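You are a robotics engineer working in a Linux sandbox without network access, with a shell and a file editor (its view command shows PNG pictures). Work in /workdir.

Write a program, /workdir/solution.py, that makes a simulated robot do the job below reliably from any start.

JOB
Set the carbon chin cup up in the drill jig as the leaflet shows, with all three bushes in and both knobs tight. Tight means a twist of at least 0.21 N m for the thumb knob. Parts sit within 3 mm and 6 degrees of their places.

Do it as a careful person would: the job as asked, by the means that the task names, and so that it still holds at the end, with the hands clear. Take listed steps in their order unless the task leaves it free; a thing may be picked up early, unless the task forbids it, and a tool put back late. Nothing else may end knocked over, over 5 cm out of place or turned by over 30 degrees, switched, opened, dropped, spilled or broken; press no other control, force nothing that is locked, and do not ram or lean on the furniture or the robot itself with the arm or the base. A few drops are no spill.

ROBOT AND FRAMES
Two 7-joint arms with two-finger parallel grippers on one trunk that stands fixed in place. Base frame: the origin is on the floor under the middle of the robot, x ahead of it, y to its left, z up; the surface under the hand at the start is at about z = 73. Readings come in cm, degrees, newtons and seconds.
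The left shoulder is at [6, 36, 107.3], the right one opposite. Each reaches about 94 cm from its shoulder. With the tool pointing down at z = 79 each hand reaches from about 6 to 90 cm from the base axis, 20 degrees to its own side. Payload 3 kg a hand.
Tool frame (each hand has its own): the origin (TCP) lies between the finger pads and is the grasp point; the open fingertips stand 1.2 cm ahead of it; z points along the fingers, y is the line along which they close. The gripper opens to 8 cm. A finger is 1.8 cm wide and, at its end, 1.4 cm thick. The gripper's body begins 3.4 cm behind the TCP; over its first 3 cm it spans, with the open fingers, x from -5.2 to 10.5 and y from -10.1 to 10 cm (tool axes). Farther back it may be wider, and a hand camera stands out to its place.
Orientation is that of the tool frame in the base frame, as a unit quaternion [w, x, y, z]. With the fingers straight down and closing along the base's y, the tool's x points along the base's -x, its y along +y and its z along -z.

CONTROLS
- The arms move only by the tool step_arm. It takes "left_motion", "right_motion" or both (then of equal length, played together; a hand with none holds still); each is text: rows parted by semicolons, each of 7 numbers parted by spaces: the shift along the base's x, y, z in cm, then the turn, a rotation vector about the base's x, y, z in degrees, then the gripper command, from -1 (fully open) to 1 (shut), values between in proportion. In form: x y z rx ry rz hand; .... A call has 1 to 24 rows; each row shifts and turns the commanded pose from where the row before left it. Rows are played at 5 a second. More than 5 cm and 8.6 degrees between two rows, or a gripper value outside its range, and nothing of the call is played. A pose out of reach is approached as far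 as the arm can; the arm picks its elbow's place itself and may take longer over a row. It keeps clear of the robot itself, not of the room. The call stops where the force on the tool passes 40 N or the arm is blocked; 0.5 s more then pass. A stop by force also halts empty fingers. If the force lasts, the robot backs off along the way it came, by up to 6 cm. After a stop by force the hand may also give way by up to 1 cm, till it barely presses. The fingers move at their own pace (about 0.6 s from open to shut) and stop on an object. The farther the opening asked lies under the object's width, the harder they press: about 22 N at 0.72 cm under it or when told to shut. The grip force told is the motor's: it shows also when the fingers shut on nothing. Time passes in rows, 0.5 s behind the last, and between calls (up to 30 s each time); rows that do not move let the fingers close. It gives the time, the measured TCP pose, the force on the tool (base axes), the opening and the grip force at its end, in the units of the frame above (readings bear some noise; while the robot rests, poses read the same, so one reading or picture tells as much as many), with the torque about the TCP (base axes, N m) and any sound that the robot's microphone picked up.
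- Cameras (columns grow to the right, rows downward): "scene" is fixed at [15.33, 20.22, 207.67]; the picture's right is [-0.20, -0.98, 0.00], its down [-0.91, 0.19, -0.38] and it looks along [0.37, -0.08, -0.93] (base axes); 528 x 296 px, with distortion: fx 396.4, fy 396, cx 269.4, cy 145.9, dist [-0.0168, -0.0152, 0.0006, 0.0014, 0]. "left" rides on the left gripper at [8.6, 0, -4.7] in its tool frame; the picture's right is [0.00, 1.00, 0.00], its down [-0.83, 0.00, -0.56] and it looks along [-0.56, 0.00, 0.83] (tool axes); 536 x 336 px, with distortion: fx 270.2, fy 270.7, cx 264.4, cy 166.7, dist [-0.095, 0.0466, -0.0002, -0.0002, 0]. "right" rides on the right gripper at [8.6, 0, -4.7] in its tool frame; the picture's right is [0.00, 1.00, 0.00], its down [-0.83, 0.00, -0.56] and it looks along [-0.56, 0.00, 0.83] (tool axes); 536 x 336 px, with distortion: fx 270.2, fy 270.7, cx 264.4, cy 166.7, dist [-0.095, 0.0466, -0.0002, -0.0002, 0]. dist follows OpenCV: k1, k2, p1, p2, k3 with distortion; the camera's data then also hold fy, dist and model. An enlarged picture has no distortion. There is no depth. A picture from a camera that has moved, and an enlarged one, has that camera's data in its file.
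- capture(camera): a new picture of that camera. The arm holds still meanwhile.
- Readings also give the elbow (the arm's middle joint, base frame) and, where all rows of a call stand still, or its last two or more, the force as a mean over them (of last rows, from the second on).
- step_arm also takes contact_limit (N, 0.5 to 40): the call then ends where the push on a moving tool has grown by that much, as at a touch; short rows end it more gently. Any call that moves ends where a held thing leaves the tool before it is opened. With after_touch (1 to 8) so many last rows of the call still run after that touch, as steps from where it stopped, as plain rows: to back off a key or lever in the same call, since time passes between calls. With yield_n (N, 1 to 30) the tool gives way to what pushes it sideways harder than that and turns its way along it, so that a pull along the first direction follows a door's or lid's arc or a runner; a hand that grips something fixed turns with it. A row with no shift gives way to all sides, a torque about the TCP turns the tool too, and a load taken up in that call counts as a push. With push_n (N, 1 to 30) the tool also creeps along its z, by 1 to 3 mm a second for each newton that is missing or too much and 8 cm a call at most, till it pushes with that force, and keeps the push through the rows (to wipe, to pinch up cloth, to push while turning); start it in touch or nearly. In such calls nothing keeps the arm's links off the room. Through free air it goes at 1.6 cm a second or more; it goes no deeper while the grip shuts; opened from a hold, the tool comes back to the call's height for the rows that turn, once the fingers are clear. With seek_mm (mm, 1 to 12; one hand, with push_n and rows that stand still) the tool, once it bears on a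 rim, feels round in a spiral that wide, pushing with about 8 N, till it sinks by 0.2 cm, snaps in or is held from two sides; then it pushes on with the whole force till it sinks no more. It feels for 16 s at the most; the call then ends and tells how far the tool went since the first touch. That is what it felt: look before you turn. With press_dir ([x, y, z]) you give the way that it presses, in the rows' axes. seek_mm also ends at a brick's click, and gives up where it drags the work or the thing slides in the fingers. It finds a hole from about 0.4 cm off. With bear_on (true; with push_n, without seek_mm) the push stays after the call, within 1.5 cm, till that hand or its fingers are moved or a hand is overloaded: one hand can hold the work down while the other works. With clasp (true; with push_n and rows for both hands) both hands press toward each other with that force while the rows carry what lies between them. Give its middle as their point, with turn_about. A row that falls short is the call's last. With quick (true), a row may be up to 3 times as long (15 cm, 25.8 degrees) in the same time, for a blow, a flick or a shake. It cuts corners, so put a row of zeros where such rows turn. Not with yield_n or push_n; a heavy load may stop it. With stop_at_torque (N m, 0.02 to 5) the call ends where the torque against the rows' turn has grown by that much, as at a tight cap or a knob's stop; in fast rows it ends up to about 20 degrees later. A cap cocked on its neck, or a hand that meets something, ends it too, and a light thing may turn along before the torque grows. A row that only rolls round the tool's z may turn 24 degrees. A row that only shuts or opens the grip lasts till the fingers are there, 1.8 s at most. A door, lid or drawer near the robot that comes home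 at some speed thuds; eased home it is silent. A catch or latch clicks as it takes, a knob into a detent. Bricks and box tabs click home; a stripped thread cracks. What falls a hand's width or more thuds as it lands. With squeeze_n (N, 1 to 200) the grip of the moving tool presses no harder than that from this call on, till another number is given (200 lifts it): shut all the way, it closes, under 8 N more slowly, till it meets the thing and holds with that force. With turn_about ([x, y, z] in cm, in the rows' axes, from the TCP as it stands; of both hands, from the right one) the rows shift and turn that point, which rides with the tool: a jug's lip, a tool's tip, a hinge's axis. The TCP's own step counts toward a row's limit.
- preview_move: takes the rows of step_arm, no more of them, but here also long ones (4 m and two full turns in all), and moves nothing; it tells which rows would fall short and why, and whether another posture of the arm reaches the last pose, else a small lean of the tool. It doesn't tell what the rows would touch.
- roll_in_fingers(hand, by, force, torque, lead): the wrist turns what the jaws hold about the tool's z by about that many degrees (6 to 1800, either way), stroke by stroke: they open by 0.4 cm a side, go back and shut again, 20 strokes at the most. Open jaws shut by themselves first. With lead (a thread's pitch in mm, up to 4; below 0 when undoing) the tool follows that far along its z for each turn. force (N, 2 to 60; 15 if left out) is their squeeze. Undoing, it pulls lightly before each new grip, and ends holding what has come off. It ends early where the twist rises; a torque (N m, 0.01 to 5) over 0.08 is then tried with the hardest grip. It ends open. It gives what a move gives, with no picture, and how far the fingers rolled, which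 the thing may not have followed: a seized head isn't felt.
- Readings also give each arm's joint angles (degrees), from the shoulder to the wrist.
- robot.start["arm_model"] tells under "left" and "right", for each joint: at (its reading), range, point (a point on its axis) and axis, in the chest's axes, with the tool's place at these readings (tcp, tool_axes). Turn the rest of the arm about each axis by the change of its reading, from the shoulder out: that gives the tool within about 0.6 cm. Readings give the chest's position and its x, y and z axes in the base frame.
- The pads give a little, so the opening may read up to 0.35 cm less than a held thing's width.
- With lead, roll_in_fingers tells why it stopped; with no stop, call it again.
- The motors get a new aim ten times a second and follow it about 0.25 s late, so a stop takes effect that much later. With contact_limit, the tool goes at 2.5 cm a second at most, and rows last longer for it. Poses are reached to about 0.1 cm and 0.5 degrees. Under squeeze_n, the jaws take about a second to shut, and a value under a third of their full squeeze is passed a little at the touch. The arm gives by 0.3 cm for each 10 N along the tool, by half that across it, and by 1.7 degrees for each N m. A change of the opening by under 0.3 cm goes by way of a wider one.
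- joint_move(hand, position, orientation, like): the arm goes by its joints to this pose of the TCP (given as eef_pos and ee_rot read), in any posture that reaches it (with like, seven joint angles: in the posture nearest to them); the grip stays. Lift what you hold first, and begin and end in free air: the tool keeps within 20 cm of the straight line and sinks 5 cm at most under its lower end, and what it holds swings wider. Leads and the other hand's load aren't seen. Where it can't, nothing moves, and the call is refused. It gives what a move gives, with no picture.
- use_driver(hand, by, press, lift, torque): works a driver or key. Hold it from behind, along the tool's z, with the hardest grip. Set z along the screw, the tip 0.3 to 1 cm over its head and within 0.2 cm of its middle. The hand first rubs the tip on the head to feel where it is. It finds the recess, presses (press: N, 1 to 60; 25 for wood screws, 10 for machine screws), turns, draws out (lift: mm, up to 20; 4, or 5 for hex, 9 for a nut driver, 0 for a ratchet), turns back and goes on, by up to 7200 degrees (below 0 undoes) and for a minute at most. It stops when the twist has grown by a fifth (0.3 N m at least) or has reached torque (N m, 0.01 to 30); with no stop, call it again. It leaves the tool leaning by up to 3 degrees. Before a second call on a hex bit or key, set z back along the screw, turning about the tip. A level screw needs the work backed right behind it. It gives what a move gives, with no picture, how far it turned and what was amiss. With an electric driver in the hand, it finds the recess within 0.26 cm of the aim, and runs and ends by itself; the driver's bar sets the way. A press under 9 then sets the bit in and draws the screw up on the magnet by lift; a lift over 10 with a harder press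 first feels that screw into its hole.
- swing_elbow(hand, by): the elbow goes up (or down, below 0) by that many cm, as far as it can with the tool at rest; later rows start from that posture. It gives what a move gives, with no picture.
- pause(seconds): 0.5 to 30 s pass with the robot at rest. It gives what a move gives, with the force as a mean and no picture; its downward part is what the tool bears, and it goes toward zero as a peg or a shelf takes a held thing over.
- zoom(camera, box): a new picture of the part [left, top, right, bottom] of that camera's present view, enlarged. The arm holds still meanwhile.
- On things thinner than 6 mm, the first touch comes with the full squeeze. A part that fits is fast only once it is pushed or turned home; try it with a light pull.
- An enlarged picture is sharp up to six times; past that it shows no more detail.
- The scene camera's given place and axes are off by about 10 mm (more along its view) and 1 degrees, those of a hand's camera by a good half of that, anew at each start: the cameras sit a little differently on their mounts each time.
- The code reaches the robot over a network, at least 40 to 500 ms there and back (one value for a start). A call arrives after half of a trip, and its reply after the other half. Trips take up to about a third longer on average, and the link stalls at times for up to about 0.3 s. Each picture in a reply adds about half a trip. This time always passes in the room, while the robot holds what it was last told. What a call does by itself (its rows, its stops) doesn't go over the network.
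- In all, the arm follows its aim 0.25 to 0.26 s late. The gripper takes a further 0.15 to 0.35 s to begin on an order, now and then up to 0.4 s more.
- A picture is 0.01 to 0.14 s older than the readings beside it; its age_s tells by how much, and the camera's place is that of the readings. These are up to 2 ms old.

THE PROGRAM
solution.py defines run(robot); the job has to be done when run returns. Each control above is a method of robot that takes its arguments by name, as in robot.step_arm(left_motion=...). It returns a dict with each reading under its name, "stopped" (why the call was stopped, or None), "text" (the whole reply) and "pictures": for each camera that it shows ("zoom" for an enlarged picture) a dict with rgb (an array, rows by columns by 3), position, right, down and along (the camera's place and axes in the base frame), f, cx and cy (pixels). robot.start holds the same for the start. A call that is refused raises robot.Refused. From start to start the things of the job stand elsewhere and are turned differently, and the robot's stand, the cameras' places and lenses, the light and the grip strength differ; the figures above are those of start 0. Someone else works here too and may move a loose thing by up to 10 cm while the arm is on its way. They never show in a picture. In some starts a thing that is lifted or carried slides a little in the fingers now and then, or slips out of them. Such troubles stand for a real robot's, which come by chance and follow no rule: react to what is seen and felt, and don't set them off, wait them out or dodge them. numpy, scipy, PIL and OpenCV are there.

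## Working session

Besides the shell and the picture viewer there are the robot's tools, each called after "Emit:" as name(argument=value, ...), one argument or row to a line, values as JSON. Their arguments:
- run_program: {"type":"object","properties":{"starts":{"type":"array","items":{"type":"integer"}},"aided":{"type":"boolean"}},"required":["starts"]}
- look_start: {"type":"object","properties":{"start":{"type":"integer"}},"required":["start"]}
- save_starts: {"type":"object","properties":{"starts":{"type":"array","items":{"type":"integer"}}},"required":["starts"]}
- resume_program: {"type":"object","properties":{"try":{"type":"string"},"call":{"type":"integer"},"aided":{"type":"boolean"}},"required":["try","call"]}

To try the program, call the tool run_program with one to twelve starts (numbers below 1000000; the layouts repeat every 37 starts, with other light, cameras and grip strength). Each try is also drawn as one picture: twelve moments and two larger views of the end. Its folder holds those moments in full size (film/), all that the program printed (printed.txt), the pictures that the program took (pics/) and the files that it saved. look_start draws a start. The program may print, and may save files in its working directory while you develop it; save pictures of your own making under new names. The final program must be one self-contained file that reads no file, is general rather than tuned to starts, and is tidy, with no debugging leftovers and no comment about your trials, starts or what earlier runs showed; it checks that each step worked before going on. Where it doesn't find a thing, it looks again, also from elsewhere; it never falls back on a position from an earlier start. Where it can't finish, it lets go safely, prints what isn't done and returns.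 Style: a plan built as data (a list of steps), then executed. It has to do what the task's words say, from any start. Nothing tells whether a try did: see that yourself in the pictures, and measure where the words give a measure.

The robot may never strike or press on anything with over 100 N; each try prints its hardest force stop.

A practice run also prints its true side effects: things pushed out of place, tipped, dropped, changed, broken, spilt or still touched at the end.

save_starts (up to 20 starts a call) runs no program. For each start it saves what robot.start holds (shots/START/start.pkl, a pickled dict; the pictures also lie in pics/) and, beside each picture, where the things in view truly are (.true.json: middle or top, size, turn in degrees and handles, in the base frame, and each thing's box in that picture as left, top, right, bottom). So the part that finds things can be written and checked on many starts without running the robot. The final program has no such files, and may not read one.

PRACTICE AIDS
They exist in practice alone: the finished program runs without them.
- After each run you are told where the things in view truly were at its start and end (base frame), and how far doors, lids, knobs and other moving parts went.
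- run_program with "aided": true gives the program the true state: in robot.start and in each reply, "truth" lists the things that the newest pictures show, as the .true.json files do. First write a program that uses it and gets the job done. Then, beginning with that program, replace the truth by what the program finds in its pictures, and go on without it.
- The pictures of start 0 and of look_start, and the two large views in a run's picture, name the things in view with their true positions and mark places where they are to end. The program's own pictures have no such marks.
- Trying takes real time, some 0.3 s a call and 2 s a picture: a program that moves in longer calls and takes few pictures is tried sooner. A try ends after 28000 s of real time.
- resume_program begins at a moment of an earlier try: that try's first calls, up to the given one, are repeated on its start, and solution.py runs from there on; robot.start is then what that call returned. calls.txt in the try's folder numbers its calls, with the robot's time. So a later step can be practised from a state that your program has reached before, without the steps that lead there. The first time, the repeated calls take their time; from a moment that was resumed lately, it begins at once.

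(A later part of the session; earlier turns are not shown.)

```bash
cd /workdir; cat src/70_skills.py
```

```text
# ---------------------------------------------------------------------------
# Looking
# ---------------------------------------------------------------------------

def locate_base(rig):
    for x, y, lean in ((55, 22, 10), (46, 18, 0), (62, 18, 20)):
        for hand in rig.hands:
            hand.travel(tool_at([x, y * hand.sign, 112], lean=lean * Y))
            jig = find_base(hand.photo())
            if jig is not None:
                return jig
    raise Setback("the jig's base is not to be seen")


def visit(hand, tool, point=None, radius=0.0):
    """A list with the view from a tool pose; empty where the arm does not get there."""
    obstacles = Obstacles(hand.rig.bench)
    if hand.strain(tool, obstacles) == np.inf or obstacles.clearance(tool, gripper_boxes(8)) < 2:
        return []
    with suppress(Setback):
        if hand.reaches(tool):
            hand.travel(tool)
            return [hand.photo(point, radius)]
    return []


def get_bearings(rig):
    """Find the jig's base, measure on it how the cameras sit, and find the leaflet."""
    rig.mounts.update({hand.side: np.eye(4) for hand in rig.hands})
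    rig.bench = bench = Bench(locate_base(rig))
    middle, views = apply(bench.jig, BASE.middle), []
    for hand in rig.hands:
        rig.other(hand).park()
        ahead = bearing(middle - hand.shoulder)
        for aside, tilt in ((-50, 34), (-25, 58), (20, 25), (50, 58), (75, 34)):
            views += visit(hand, aimed(middle, 30, ahead - hand.sign * aside, tilt), middle, 9.5)
        post = apply(bench.jig, np.array([hand.sign * (POST_X - 1.5), 0, BASE_TOP + 2]))
        for aside in (70, 10, -50):
            views += visit(hand, aimed(post, 17, ahead - hand.sign * aside, 34), post, 4.5)
    if min(sum(view.camera == hand.side for view in views) for hand in rig.hands) < 4:
        raise Setback("the hands cannot look at the jig's base from enough sides")
    bench.jig, shares = calibrate(bench.jig, views, rig.mounts)
    if np.median(shares) < 0.6:
        raise Setback("the views of the jig's base do not agree")
    hand = rig.hands[1]
    for distance, tilt, yaw in ((48, 55, 10), (44, 45, 30), (52, 62, 0)):
        views = visit(hand, aimed(apply(bench.jig, np.array([5, -31, 10])), distance, yaw, tilt))
        if views and bench.find_leaflet(views):
            return
    bench.leaflet = [(LEAFLET.solids[0], bench.jig @ shift(x, -20, TABLE_TOP)) for x in (-5, 15)]


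def survey(rig, crosswise=False):
    """Look over the whole table and find the loose parts afresh."""
    bench, views = rig.bench, []
    for hand in sorted(rig.hands, key=lambda hand: abs(hand.pose[1, 3])):
        rig.other(hand).park()
        for along in (2, 15, 28, 41, 54):
            if crosswise:
                tool = tool_at(apply(bench.jig, np.array([hand.sign * (along - 5), 13, 27])))
            else:
                tool = tool_at(apply(bench.jig, np.array([hand.sign * (along - 8.6), 0, 23])), -90 * hand.sign)
            views += visit(hand, tool)
    bench.parts = [part for part in bench.parts if part.seated]
    for kind in KINDS:
        bench.find(kind, views)


def look_at(rig, shape, pose, distance, hands, radius, but=None, count=2):
    """Views of a shape from different sides, by the first of the hands that gets enough of them."""
    middle, views = apply(pose, shape.middle), []
    for hand in hands:
        rig.other(hand).park()
        taken = []
        for _, yaw, tool in viewpoints(rig, hand, shape, pose, distance, (36, 48, 24), but=but):
            if len(views) < count and all(50 < abs(yaw - other) % 360 < 310 for other in taken):
                view = visit(hand, tool, middle if radius else None, radius)
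                views, taken = views + view, taken + [yaw] * len(view)
        if len(views) >= count:
            break
    return views


def nearest_hands(rig, point):
    return sorted(rig.hands, key=lambda hand: length(hand.shoulder - point))


def look_around(rig, point):
    """Look round a place for the parts that have gone missing."""
    bench = rig.bench
    point = np.append(point[:2], bench.jig[2, 3])
    views = look_at(rig, CUP.shape, shift(point), 33, nearest_hands(rig, point), 0, count=3)
    for kind in KINDS:
        bench.find(kind, views)


def inspect(rig, part, hands):
    """Measure a loose part from near by; returns it as it is now."""
    bench, kind = rig.bench, part.kind
    views = look_at(rig, kind.shape, part.pose, 18 + kind.shape.radius, hands, kind.shape.radius, but=part)
    bench.parts.remove(part)
    found = bench.search(kind, bench.seeds_under(part.middle), views, [part.pose])
    if not found or found[0].score < SURE:
        bench.false_alarms.append(part.middle)
        look_around(rig, part.middle)
        raise Setback(f"the {kind.name} is not where it was seen")
    bench.parts.append(found[0])
    return found[0]


def station_watcher(rig, hand, kind, pose):
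    """Bring the other hand's camera to where it sees a part that this hand holds; returns the hands that see it."""
    watcher, middle = rig.other(hand), apply(pose, kind.shape.middle)
    blockers = [(solid, hand.pose) for solid in gripper_solids(round(hand.opening, 1))]
    tools = [tool for _, _, tool in viewpoints(rig, watcher, kind.shape, pose, 35, (66, 54), blockers)
             if (tool[1, 3] - middle[1]) * watcher.sign > 14]
    for tool in tools[:4]:
        if watcher.reaches(tool):
            watcher.travel(tool)
            return [hand, watcher]
    return [hand]


def measure_load(rig, hand, lookers):
    """Measure how the part sits in the fingers; returns it where it is now."""
    kind, shape = hand.load.kind, hand.load.kind.shape
    views = [looker.photo(apply(hand.pose, hand.load.middle), shape.radius) for looker in lookers]
    tool, others = hand.pose, rig.bench.bodies_near(hand.pose[:3, 3], 20)
    slid = [tool @ turn(tilt * Y) @ hand.load.pose for tilt in range(-30, 31, 3 if shape.long else 6)]
    swept = best_sweeps(shape, slid, views, lattice(tool[:3, 0], tool[:3, 2], 2.2, 0.2), 0.2, others)
    fits = [fit(shape, pose, views, 0.35, others, trust=(0.5, 0.1, 0.5, 0.7, 6, 2 if shape.long else 12))
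            for pose in (tool @ hand.load.pose, swept[0][1], swept[1][1])]
    pose, score = max(fits, key=lambda pair: pair[1] + 0.02 * (pair is fits[0]))
    if score > SURE:
        hand.load = Part(kind, invert(tool) @ pose, score)
    return Part(kind, tool @ hand.load.pose, score)


# ---------------------------------------------------------------------------
# Handling
# ---------------------------------------------------------------------------

TOUCH = 5


def pick_up(rig, part, move):
    """Check a part once more from right over it, grip it and lift it."""
    bench, kind, hand = rig.bench, part.kind, move.hand
    hand.travel(backed_off(move.pick, 6))
    view, others = hand.photo(part.middle, kind.shape.radius), bench.bodies_near(part.middle, 20, part)
    if fit(kind.shape, part.pose, [view], 0.3, others, trust=(0.2, 0.2, 0.2, 0.5, 0.5, 1))[1] < LIKELY:
        raise Setback(f"the {kind.name} has moved")
    hand.set_opening(move.width + PLAY)
    touched = hand.feel_to(backed_off(move.pick, 1), 5, 0.4) or hand.feel_to(move.pick, 4)
    if touched and not hand.is_at(move.pick, 0.3, 3):
        rig.failed_moves.append(move)
        raise Setback(f"the hand met something on its way to the {kind.name}")
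    hand.set_opening(0)
    if abs(hand.opening - move.width) > move.slack:
        rig.failed_moves.append(move)
        raise Setback(f"the fingers missed the {kind.name}")
    bench.parts.remove(part)
    short = apply(invert(hand.pose), move.pick[:3, 3]) * (1, 0, 1)
    hand.load = Part(kind, shift(short) @ invert(move.place) @ move.target, part.score)
    lift(rig, hand)


def lift(rig, hand):
    """Lift the load, and draw it in from the table's near edge as far as there is room."""
    jig, obstacles, start = rig.bench.jig, Obstacles(rig.bench), hand.aim
    outside = max(apply(invert(jig), start[:3, 3])[1] - 10, 0)
    for inward in (outside, outside / 2, 0):
        way = hand.line(raised(start, 1.7), shift(3 * Z - inward * jig[:3, 1]) @ start, 2)
        if all(obstacles.clearance(pose, hand.boxes) > 0.3 for pose in way):
            break
    hand.play([raised(start, 0.7), raised(start, 1.7)] + way)


def placing_pose(hand, move):
    """The tool pose nearest to the planned one that brings the load, as it sits now, to the move's target."""
    shape, pose = hand.load.kind.shape, move.place @ hand.load.pose
    change = turn(swing(pose[:3, 2], move.target[:3, 2]))
    if shape.long:
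        along = (change @ pose)[:3, 0]
        change = turn(swing(along, move.target[:3, 0] * np.sign(along @ move.target[:3, 0]))) @ change
    return placed(change @ move.place, hand.load.middle, apply(move.target, shape.middle))


def let_go(hand):
    """Open the fingers a little and draw them away upward."""
    hand.load = None
    hand.set_opening(max(hand.opening + 0.8 * PLAY, hand.asked_opening))
    hand.play([backed_off(hand.aim, up) for up in (0.4, 0.8, 1.3, 1.8, 2.5, 3.5, 5, 6.5)])
    hand.set_opening(8)


def lower_load(rig, move, depth):
    """Lower the load onto its target, through the depth of its fit; it is felt into a mouth that it has missed."""
    hand, tool = move.hand, placing_pose(move.hand, move)
    if Obstacles(rig.bench).clearance(raised(tool, 0.2 + depth / 2), gripper_boxes(hand.opening)) <= 0:
        raise Setback(f"the {hand.load.kind.name} sits too far askew in the fingers")
    if hand.feel_to(raised(tool, depth + 0.5), TOUCH, 0.4):
        return
    if hand.feel_to(raised(tool, -0.15), TOUCH, 0.15) and depth and hand.pose[2, 3] > tool[2, 3] + max(0.35, depth / 3):
        hand.play([hand.aim] * 2, push_n=8, seek_mm=3, press_dir=[0, 0, -1])


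def put_down(rig, move, depth=0.0):
    """Carry the load over its target, lower it, and let go; returns it as it lies."""
    bench, hand, kind = rig.bench, move.hand, move.hand.load.kind
    hand.travel(raised(move.place, depth + 3))
    lookers = station_watcher(rig, hand, kind, hand.pose @ hand.load.pose)
    for _ in range(4):
        measure_load(rig, hand, lookers)
        lower_load(rig, move, depth)
        offset = measure_load(rig, hand, lookers).middle - apply(move.target, kind.shape.middle)
        if length(offset[:2]) < (0.35 if depth else 1) and offset[2] < max(0.35, depth / 3):
            break
        hand.rise(depth + 2, 0.5)
    else:
        raise Setback(f"the {kind.name} does not go in")
    pose = hand.pose @ hand.load.pose
    let_go(hand)
    views = [looker.photo(apply(pose, kind.shape.middle), kind.shape.radius) for looker in lookers]
    part = max((bench.judge(kind, start, views) for start in (pose, move.target)), key=lambda part: part.score)
    bench.parts.append(part)
    return part


def recover(rig):
    """After a setback: set down what a hand still holds, free the hands, and look for what has got lost."""
    for hand in rig.hands:
        with suppress(Setback):
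            if hand.holds:
                set_aside(rig, hand)
        with suppress(Setback):
            if hand.holds:
                hand.feel_to(raised(hand.aim, TABLE_HEIGHT - hand.aim[2, 3]), TOUCH, 0.4)
        lost, place = hand.load, hand.pose[:3, 3]
        if hand.asked_opening < 8:
            let_go(hand)
        if lost:
            look_around(rig, place)


def set_aside(rig, hand):
    """Set the load down on a free place of the board, turned as it hangs."""
    kind, obstacles = hand.load.kind, Obstacles(rig.bench)
    rig.other(hand).park()
    pose = hand.pose @ hand.load.pose
    axis = Z if pose[2, 2] > 0.7 or kind.shape.long else unit(pose[:3, 2] * (1, 1, 0))
    stance = invert(rig.bench.jig) @ turn(swing(pose[:3, 2], axis)) @ pose
    for target in free_poses(rig.bench, kind.shape, obstacles, [turn(yaw * Z) @ stance for yaw in (0, 45, -45, 90)], 8):
        tool = target @ invert(hand.load.pose)
        if (hand.strain(tool, obstacles) < np.inf
                and obstacles.clearance(tool, gripper_boxes(hand.opening + PLAY)) > 0.1):
            put_down(rig, Move(0, hand, hand.pose, tool, target, hand.opening))
            return


def loose_part(rig, kind, target):
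    """The loose part of a kind that is to go to a target; it is looked for if none is known."""
    for crosswise in (False, True):
        if not rig.bench.loose(kind):
            survey(rig, crosswise)
    if not rig.bench.loose(kind):
        raise Setback(f"no loose {kind.name} is to be seen")
    return min(rig.bench.loose(kind), key=lambda part: part.miss(target)[0] + 100 * (
        part.score < SURE and part.miss(target)[0] > kind.shape.radius + 1))


def sits(part, target):
    """Note and return whether a part sits at its target, or farther down its thread."""
    distance, degrees = part.miss(raised(target, np.clip(part.pose[2, 3] - target[2, 3], -part.kind.thread, 0)))
    part.seated = part.score > SURE and distance < 0.28 and degrees < 5
    return part.seated


def choose_move(rig, part, target):
    """The best move that the arm can make and that is not like one that failed; with none left, those come up again."""
    for move in next_moves(rig, part, target):
        if not any(map(move.picks_like, rig.failed_moves)):
            rig.other(move.hand).park()
            if move.hand.reaches(backed_off(move.pick, 6), move.pick, raised(move.pick, 10),
                                 raised(move.place, 8), move.place):
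                return move
    rig.failed_moves.clear()
    raise Setback(f"there is no way to grip the {part.kind.name}")


def seat(rig, kind, target):
    """Bring a part into its place in the jig, by way of the board if it has to be turned over or handed on."""
    for _ in range(5):
        part = loose_part(rig, kind, target)
        first = next(next_moves(rig, part, target), None)
        hands = [first.hand, rig.other(first.hand)] if first else nearest_hands(rig, part.middle)
        part = inspect(rig, part, hands)
        if sits(part, target):
            return
        move = choose_move(rig, part, target)
        pick_up(rig, part, move)
        direct = np.allclose(move.target[:3, 3], target[:3, 3])
        if sits(put_down(rig, move, kind.depth if direct else 0), target):
            return
    raise Setback(f"the {kind.name} does not sit in its place")


def confirm(rig, kind, target):
    """Measure a seated part afresh, from near by; returns it."""
    part = inspect(rig, rig.bench.occupant(kind, target), nearest_hands(rig, target[:3, 3]))
    if not sits(part, target):
        raise Setback(f"the {kind.name} does not sit in its place any more")
    return part


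def review(rig):
    """Look over the jig from three sides, and check that the parts on its top still sit."""
    bench = rig.bench
    template, = bench.seats(TEMPLATE)
    views = look_at(rig, TEMPLATE.shape, template, 26, nearest_hands(rig, template[:3, 3]), 9, count=3,
                    but=bench.occupant(TEMPLATE, template))
    for kind in (TEMPLATE, RED_BUSH, YELLOW_BUSH, KNOB):
        for target in bench.seats(kind):
            part = bench.occupant(kind, target)
            if not sits(bench.judge(kind, part.pose, views, part), target):
                confirm(rig, kind, target)


# ---------------------------------------------------------------------------
# The knobs. The pitch is in mm, twists are in N m.
# ---------------------------------------------------------------------------

PITCH, TIGHT, FIRM = 1.25, 0.25, 0.33


def straddle(rig, knob):
    """Bring open fingers down round a knob on its stud, with room to turn the wrist; returns the hand."""
    grip, obstacles = apply(knob.pose, (KNOB.grip_height + 0.55) * Z), Obstacles(rig.bench)
    tools = [tool_at(grip, bearing(knob.pose[:3, 0]) + 36 * k) for k in range(10)]
    hand, tool = min(((hand, tool) for hand in rig.hands for tool in tools),
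                     key=lambda pair: pair[0].strain(pair[1], obstacles) + abs(pair[0].posture(pair[1]).roll + 45) / 90)
    rig.other(hand).park()
    hand.travel(raised(tool, 4))
    hand.set_opening(KNOB.width + PLAY)
    if hand.feel_to(tool, TOUCH, 0.3):
        raise Setback("the fingers met something on their way to the knob")
    return hand


def run_down(rig, kind, target):
    """Spin a knob down its stud until it bears on the template."""
    knob, home = rig.bench.occupant(kind, target), target[2, 3] - kind.thread
    hand, degrees = straddle(rig, knob), 3600 * (knob.pose[2, 3] - home) / PITCH + 800
    while degrees > 30:
        reply = rig.call("roll_in_fingers", hand=hand.side, by=min(degrees, 1800), lead=PITCH, torque=TIGHT)
        hand.aim = hand.pose
        degrees = 0 if reply["stopped"] else degrees - max(reply["fingers rolled"], 100)
    let_go(hand)
    if confirm(rig, kind, target).pose[2, 3] > home + 0.2:
        raise Setback("the knob is not down on the template")


def tighten(rig, kind, target):
    """Turn a knob on with the full grip, a little at a time, until the wrist feels a firm twist."""
    hand, twists = straddle(rig, rig.bench.occupant(kind, target)), []
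    slack, most = hand.read("moment")[2], 0.0
    hand.set_opening(0)
    if abs(hand.opening - kind.width) > 0.5:
        raise Setback("the fingers missed the knob")
    while most < FIRM and len(twists) < 50:
        hand.play([hand.aim @ turn(Z)])
        twists.append(hand.read("moment")[2] - slack)
        most = max(most, sum(twists[-6:]) / 6)
    let_go(hand)
    if most < TIGHT:
        raise Setback(f"the knob took a twist of only {most:.2f} N m")
    print(f"the knob took a twist of {most:.2f} N m")
```

```bash
cd /workdir; cat dev/debug.py dev/st.py dev/t_moves.py dev/lg.sh dev/build.sh; ls dev
```

```text
# ===== development wrapper (not part of the final program) =====
import time as _time, traceback as _tb, pickle as _pickle, os as _os
np.set_printoptions(precision=2, suppress=True, linewidth=200)
_LOG = open("log.txt", "w", buffering=1)
_S = {"rig": None, "depth": 0, "calls": 0, "truth": [], "pic": 0}
_NAMES = {'dowel pin': PIN, 'green form': FORM, 'carbon chin cup': CUP, 'drill template': TEMPLATE, 'red drill bush': RED_BUSH,
          'yellow drill bush': YELLOW_BUSH, 'thumb knob': KNOB}
def _log(*a):
    t = _S["rig"].readings.get("t", 0) if _S["rig"] else 0
    _LOG.write(f"[{t:7.1f} #{_S['calls']:4d}] " + "  " * _S["depth"] + " ".join(str(x) for x in a) + "\n")
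_print = print
def print(*a):
    _log("PRINT", *a)
    if not str(a[0]).startswith("done"): _print(*a)
def _d(x):
    if isinstance(x, Part):
        s = f"<{x.kind.name} mid={x.middle} tilt={angle(x.pose[:3,2],Z):.0f} yaw={bearing(x.pose[:3,0]):.0f} sc={x.score:.2f}"
        T = [t for t in _S["truth"] if _NAMES.get(t.get("name")) is x.kind]
        if T:
            t = min(T, key=lambda t: length(np.array(t["centre"]) - x.middle))
            s += f" err={x.middle-np.array(t['centre'])} ttilt={t.get('tilt')} tyaw={t.get('yaw')}"
        return s + ">"
    if isinstance(x, Move): return f"<move {x.hand.side} cost={x.cost:.2f} pick={_d(x.pick)} place={_d(x.place)}>"
    if isinstance(x, np.ndarray) and x.shape == (4, 4):
        if x[2, 2] < -0.3:
            l, y = lean_and_yaw(x); return f"T({x[:3,3]} yaw={y:.0f} lean={l[:2].round()})"
        return f"P({x[:3,3]} yaw={bearing(x[:3,0]):.1f} tilt={angle(x[:3,2],Z):.0f})"
    if isinstance(x, (list, tuple)): return "[" + ", ".join(_d(y) for y in x) + "]"
    if isinstance(x, Hand): return x.side
    if isinstance(x, (Kind, Step)): return x.name
    if isinstance(x, (Rig, Bench, View, Shape)): return type(x).__name__[0]
    if isinstance(x, float): return f"{x:.2f}"
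    if isinstance(x, dict): return '{}'
    return str(x)
def _trace(owner, name, enter=True):
    f = owner[name] if isinstance(owner, dict) else getattr(owner, name)
    def g(*a, **k):
        if enter: _log(f"> {name}", *[_d(x) for x in a if not isinstance(x, (Rig, Bench))], *[f"{n}={_d(v)}" for n, v in k.items()])
        _S["depth"] += 1; c = _time.process_time()
        try: r = f(*a, **k)
        except Setback as e:
            _S["depth"] -= 1; _log(f"! {name}: {e}"); raise
        _S["depth"] -= 1
        if r is not None or not enter: _log(f"< {name}", _d(r), f"cpu={_time.process_time()-c:.1f}")
        return r
    if isinstance(owner, dict): owner[name] = g
    else: setattr(owner, name, g)
_call = Rig.call
def _logged_call(self, control, **k):
    _S["rig"] = self
    r = _call(self, control, **k); _S["calls"] += 1
    if control == "preview_move": return r
    if r.get("truth"): 
        names = {t["name"] for t in r["truth"]}
        _S["truth"] = list(r["truth"]) + [t for t in _S["truth"] if t["name"] not in names]
    side = k.get("hand") or k.get("camera") or ("left" if "left_motion" in k else "right")
    h = self.hands[side == "right"]
    args = {n: (v.count(";") + 1 if n.endswith("motion") else v) for n, v in k.items() if n not in ("position", "orientation", "like")}
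    if control == "zoom": _log("  .", control, args)
    else: _log("  .", control, args, _d(h.pose), f"w={h.opening:.2f} g={h.read('grasp_force'):.0f} F={h.read('contact_force')} M={h.read('moment')} q={h.read('joint angles').round().astype(int)}", "STOP " + str(r["stopped"]).replace("the force on the tool changed by as much as was asked","touch").split(";")[0].replace("stopped in ","") if r.get("stopped") else "")
    if control not in ("zoom", "step_arm") or "seek_mm" in k or "Sound" in r["text"] or "sound" in r["text"]:
        _log("    text:", " | ".join(l for l in r["text"].split("\n") if not l.startswith(("left_", "right_", "chest", "t:", "truth")))[:600])
    return r
Rig.call = _logged_call
_reaches = Hand.reaches
def _logged_reaches(self, *g):
    r = _reaches(self, *g)
    if not r: _log("  . NO REACH", self.side, _d(g))
    return r
Hand.reaches = _logged_reaches
def _save(tag, views, parts):
    ims = []
    for v in views:
        im = v.rgb.copy()
        for p in parts:
            _, uv, _n = outline(p.kind.shape, p.pose, v, max(0.15, p.kind.shape.radius / 30))
            for a, b in uv: cv2.circle(im, (int(a * 16), int(b * 16)), 14, (255, 0, 255), -1, cv2.LINE_AA, 4)
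        ims.append(cv2.resize(im, (536, 336)))
    if ims:
        _S["pic"] += 1
        _os.makedirs("dbg", exist_ok=True)
        cv2.imwrite(f"dbg/{_S['pic']:03d}_{tag}.jpg", np.hstack(ims)[..., ::-1]); _log("    pic", _S["pic"], tag)
def _dump(tag, obj):
    _os.makedirs("dump", exist_ok=True)
    _pickle.dump(obj, open(f"dump/{_S['calls']:04d}_{tag}.pkl", "wb"))
_photo = Hand.photo
_S["views"] = []
def _logged_photo(self, *a, **k):
    v = _photo(self, *a, **k); _S["views"] = _S["views"][-3:] + [v]
    rig = self.rig
    _dump("photo", dict(rgb=cv2.imencode(".png", v.rgb)[1], camera=v.camera, f=v.f, centre=v.centre, given=v.given, mounts={c: m.copy() for c, m in rig.mounts.items()},
        hands=[(h.pose, h.opening, (h.load.kind.name, h.load.pose) if h.load else None) for h in rig.hands], truth=_S["truth"],
        jig=rig.bench.jig if rig.bench else None, leaflet=[p for _, p in rig.bench.leaflet] if rig.bench else [],
        parts=[(p.kind.name, p.pose, p.score, p.seated) for p in rig.bench.parts] if rig.bench else []))
    return v
Hand.photo = _logged_photo
def _after(name, hook):
    f = globals()[name]
    def g(*a, **k):
        r = f(*a, **k); hook(r, *a, **k); return r
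    globals()[name] = g
_after("inspect", lambda r, *a, **k: _save("inspect", _S["views"][-2:], [r]))
_after("measure_load", lambda r, rig, hand, lookers, *a, **k: _save("load", _S["views"][-len(lookers):], [r]))
_after("put_down", lambda r, *a, **k: _save("put", _S["views"][-2:], [r]) if r else None)
_after("survey", lambda r, rig, *a, **k: [_log("   found", _d(p)) for p in rig.bench.parts])
_after("look_around", lambda r, rig, *a, **k: [_log("   found", _d(p)) for p in rig.bench.parts if not p.seated])
_after("get_bearings", lambda r, rig: _log("   jig", _d(rig.bench.jig), "leaflet", _d([p for _, p in rig.bench.leaflet]), {c: change_of(m) for c, m in rig.mounts.items()},
       [(t["name"], t["centre"], t.get("yaw")) for t in _S["truth"] if t["name"] in ("drill jig base", "drill jig leaflet")]))
for _n in "lower_load locate_base get_bearings survey look_around inspect station_watcher measure_load pick_up let_go put_down recover set_aside loose_part seat tighten calibrate review confirm run_down straddle".split():
    if _n in globals(): _trace(globals(), _n)
_trace(Bench, "search", False)
_trace(Hand, "travel")
_sits = sits
def sits(part, target):
    r = _sits(part, target); _log("  sits", r, _d(part), "miss=%.2f %.1f" % part.miss(target)); return r
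for _k, _s in enumerate(PLAN):
    object.__setattr__(_s, "action", globals()[_s.action.__name__])
_run = run
def run(robot):
    try: _run(robot)
    except Exception:
        _log(_tb.format_exc()); _print(_tb.format_exc()[-1500:])
    _log("END cpu", _time.process_time())
    _print(f"t={_S['rig'].readings['t']:.0f} calls={_S['calls']} cpu={_time.process_time():.0f}")
import sys,glob,pickle,time; sys.path.insert(0,'/workdir/dev')
from show import *; import core; from core import *
np.set_printoptions(precision=2,suppress=True,linewidth=200)
KN={k.name:k for k in KINDS}; TN=kinds(core)
def dumps(run): return sorted(int(f.split('/')[-1][:4]) for f in glob.glob(f'/workdir/runs/{run}/dump/*_photo.pkl'))
def raw(run,call): return pickle.load(open(f'/workdir/runs/{run}/dump/{call:04d}_photo.pkl','rb'))
def view(run,call):
    d=raw(run,call); g=d['given']
    pic=dict(rgb=cv2.imdecode(d['rgb'],1),f=d['f'],cx=d['centre'][0],cy=d['centre'][1],position=g[:3,3],right=g[:3,0],down=g[:3,1],along=g[:3,2])
    return View(pic,d['camera'],d['mounts'],[(s,p) for p,o,_ in d['hands'] for s in gripper_solids(round(o,1))])
class Fake:
    Refused=RuntimeError
    def preview_move(self,**k): return {'text':''}
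def state(run,call):
    d=raw(run,call); r=Fake(); r.start={}
    for side,(p,o,l) in zip(('left','right'),d['hands']):
        r.start.update({side+'_eef_pos':p[:3,3],side+'_ee_rot':np.roll(Rotation.from_matrix(p[:3,:3]).as_quat(),1),side+'_gripper_width':o,side+'_joint angles':[0,0,0,100,0,50,-45]})
    rig=Rig(r); rig.mounts=d['mounts']; b=rig.bench=Bench(d['jig']); b.leaflet=[(LEAFLET.solids[0],p) for p in d['leaflet']]
    b.parts=[Part(KN[n],p,s,se) for n,p,s,se in d['parts']]
    for h,(p,o,l) in zip(rig.hands,d['hands']):
        if l: h.load=Part(KN[l[0]],l[1],1.0)
    rig.truth=d['truth']
    return rig
def D(x):
    if isinstance(x,Part): return f"<{x.kind.name} {x.middle} ax={x.pose[:3,2]} yaw={bearing(x.pose[:3,0]):.0f} sc={x.score:.2f}>"
    if isinstance(x,Move): return f"<move {x.hand.side} {x.cost:.2f} pick={D(x.pick)} place={D(x.place)} target ax={x.target[:3,2]}>"
    l,y=lean_and_yaw(x); return f"T({x[:3,3]} yaw={y:.0f} lean={l[:2].round()})"
def pics(views,parts=(),out='/workdir/pics/a.png',cols=3,scale=1):
    ims=[]
    for v in views:
        im=v.rgb.copy()
        for p in parts: im=overlay(core,p.kind.shape,p.pose,v,img=im,sp=max(0.15,p.kind.shape.radius/30))
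        ims.append(cv2.resize(im,(536,336)))
    grid(ims,out,cols,scale)
from st import *
from itertools import islice
def fixleaf(rig):
    t=[t for t in rig.truth if 'leaflet' in t['name']]
    if t: rig.bench.leaflet=[(LEAFLET.solids[0],placed(turn((t[0]['yaw']+180)*Z),np.array([0,-9.8,13.25]),np.array(t[0]['centre'])))]
def getstate(run,call,kind,back=False):
    for c in (sorted([x for x in dumps(run) if x<=call],reverse=True) if back else [x for x in dumps(run) if x>call]):
        rig=state(run,c)
        if rig.bench.loose(kind): return rig,c
def show(run,call,kind,seat=0,n=3,near=None,back=False):
    rig,c=getstate(run,call,kind,back); b=rig.bench; target=b.seats(kind)[seat]
    L=b.loose(kind); fixleaf(rig)
    p=min(L,key=lambda p:length(p.middle-(target[:3,3] if near is None else np.array(near))))
    print(run,c,D(p)); t=time.process_time()
    for m in islice(next_moves(rig,p,target),n): print('   %.1fs'%(time.process_time()-t),D(m),'DIRECT' if np.allclose(m.target[:3,3],target[:3,3]) else m.target[:3,3])
    print('   end %.1fs'%(time.process_time()-t))
if __name__=='__main__':
    show('016_start2',341,RED_BUSH,1)
    show('016_start2',249,RED_BUSH,0,near=(48,-25,75))
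    show('016_start15',295,YELLOW_BUSH)
    show('016_start15',253,YELLOW_BUSH)
    show('016_start6',192,FORM,back=True)
    show('016_start11',440,KNOB,1)
    show('016_start17',328,YELLOW_BUSH,back=True)
#!/bin/bash
# lg.sh dir from to : compact log
awk -v a=$2 -v b=$3 '{t=substr($0,2,7)+0; if (t>=a && t<=b) print}' /workdir/runs/$1/log.txt | sed -E "s/ M=\[[^]]*\]//; s/\{'(left|right)_motion': /{/; s/step_arm //; s/ +/ /g; s/'//g" | grep -v "zoom {" | cut -c1-${4:-210}
#!/bin/bash
# build.sh [final]
cd /workdir; cat src/*.py > dev/core.py
if [ "$1" = final ]; then cp dev/core.py solution.py; else cat dev/core.py dev/debug.py > solution.py; fi
build.sh
cal.pkl
collect.py
core.py
debug.py
e1.py
e2.py
e3.py
e4.py
e5.py
e6.py
e7.py
e8.py
e9.py
ed.py
fk.py
insp.pkl
lg.sh
mini.py
py
sheet.py
show.py
src_ctx3
src_ctx4
src_ctx5
st.py
t_a.py
t_base.py
t_c2.py
t_cal.py
t_close.py
t_cup.py
t_dims.py
t_find.py
t_fit.py
t_insp.py
t_leaf.py
t_leaf2.py
t_leaf3.py
t_moves.py
t_p2.py
t_plan.py
t_post.py
t_res.py
t_seed.py
t_srch.py
t_survey.py
v1.py
v2.py
v3.py
v4.py
```

```bash
cd /workdir; cp -r src dev/src_ctx6; grep -n "PRINT" runs/020_start9/log.txt | head -30; grep -n "PRINT" runs/020_start13/log.txt; grep -n "PRINT" runs/020_start1/log.txt
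```

```text
65:[   97.0 #  55] PRINT done: jig found
184:[  237.1 # 122] PRINT done: left dowel pin into the base
239:[  295.4 # 152] PRINT done: right dowel pin into the base
296:[  361.3 # 183] PRINT done: form over the pins
351:[  421.8 # 212] PRINT done: chin cup on the form
369:[  438.5 # 219] PRINT template on the posts: there is no way to grip the drill template
386:[  451.1 # 225] PRINT template on the posts: there is no way to grip the drill template
403:[  463.4 # 231] PRINT template on the posts: there is no way to grip the drill template
420:[  476.1 # 237] PRINT template on the posts: there is no way to grip the drill template
437:[  488.7 # 243] PRINT template on the posts: there is no way to grip the drill template
454:[  501.1 # 249] PRINT template on the posts: there is no way to grip the drill template
471:[  514.0 # 255] PRINT template on the posts: there is no way to grip the drill template
488:[  526.6 # 261] PRINT template on the posts: there is no way to grip the drill template
505:[  539.3 # 267] PRINT template on the posts: there is no way to grip the drill template
522:[  552.7 # 273] PRINT template on the posts: there is no way to grip the drill template
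527:[  563.2 # 275] PRINT not done: template on the posts; left red bush into the template; yellow bush into the template; right red bush into the template; left knob on its stud; left knob run down; left knob tight; right knob on its stud; right knob run down; right knob tight; whole jig checked
66:[  103.7 #  56] PRINT done: jig found
175:[  240.4 # 120] PRINT done: left dowel pin into the base
203:[  273.6 # 135] PRINT right dowel pin into the base: the dowel pin left the fingers
317:[  422.9 # 197] PRINT right dowel pin into the base: the dowel pin is not where it was seen
344:[  490.0 # 210] PRINT right dowel pin into the base: the dowel pin has moved
380:[  535.7 # 226] PRINT right dowel pin into the base: the dowel pin is not where it was seen
493:[  692.9 # 287] PRINT done: right dowel pin into the base
548:[  756.1 # 316] PRINT done: form over the pins
608:[  831.5 # 349] PRINT done: chin cup on the form
665:[  898.0 # 379] PRINT done: template on the posts
806:[ 1104.4 # 456] PRINT left red bush into the template: the red bush left the fingers
880:[ 1186.9 # 496] PRINT done: left red bush into the template
937:[ 1257.7 # 526] PRINT done: yellow bush into the template
992:[ 1325.7 # 555] PRINT done: right red bush into the template
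1047:[ 1386.7 # 584] PRINT done: left knob on its stud
1082:[ 1599.2 # 601] PRINT done: left knob run down
1122:[ 1648.1 # 635]   PRINT the knob took a twist of 0.34 N m
1123:[ 1648.1 # 635] PRINT done: left knob tight
1155:[ 1682.9 # 651] PRINT right knob on its stud: the thumb knob left the fingers
1203:[ 1740.1 # 679] PRINT right knob on its stud: the thumb knob left the fingers
1273:[ 1824.3 # 719] PRINT done: right knob on its stud
1308:[ 2035.7 # 736] PRINT done: right knob run down
1348:[ 2084.6 # 770]   PRINT the knob took a twist of 0.33 N m
1349:[ 2084.6 # 770] PRINT done: right knob tight
1367:[ 2104.2 # 780] PRINT done: whole jig checked
65:[   91.2 #  55] PRINT done: jig found
372:[  431.3 # 222] PRINT left dowel pin into the base: the dowel pin does not go in
475:[  526.7 # 274] PRINT done: left dowel pin into the base
530:[  581.1 # 303] PRINT done: right dowel pin into the base
585:[  642.6 # 332] PRINT done: form over the pins
640:[  703.0 # 361] PRINT done: chin cup on the form
663:[  725.8 # 371] PRINT template on the posts: the drill template has moved
695:[  750.5 # 386] PRINT template on the posts: the drill template is not where it was seen
751:[  813.3 # 415] PRINT done: template on the posts
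806:[  869.8 # 444] PRINT done: left red bush into the template
861:[  930.5 # 473] PRINT done: yellow bush into the template
918:[  989.2 # 503] PRINT done: right red bush into the template
973:[ 1045.5 # 532] PRINT done: left knob on its stud
1008:[ 1256.5 # 549] PRINT done: left knob run down
1046:[ 1299.6 # 581]   PRINT the knob took a twist of 0.37 N m
1047:[ 1299.6 # 581] PRINT done: left knob tight
1102:[ 1353.1 # 610] PRINT done: right knob on its stud
1135:[ 1559.4 # 626] PRINT done: right knob run down
1172:[ 1599.5 # 657]   PRINT the knob took a twist of 0.36 N m
1173:[ 1599.5 # 657] PRINT done: right knob tight
1190:[ 1612.6 # 666] PRINT done: whole jig checked
```

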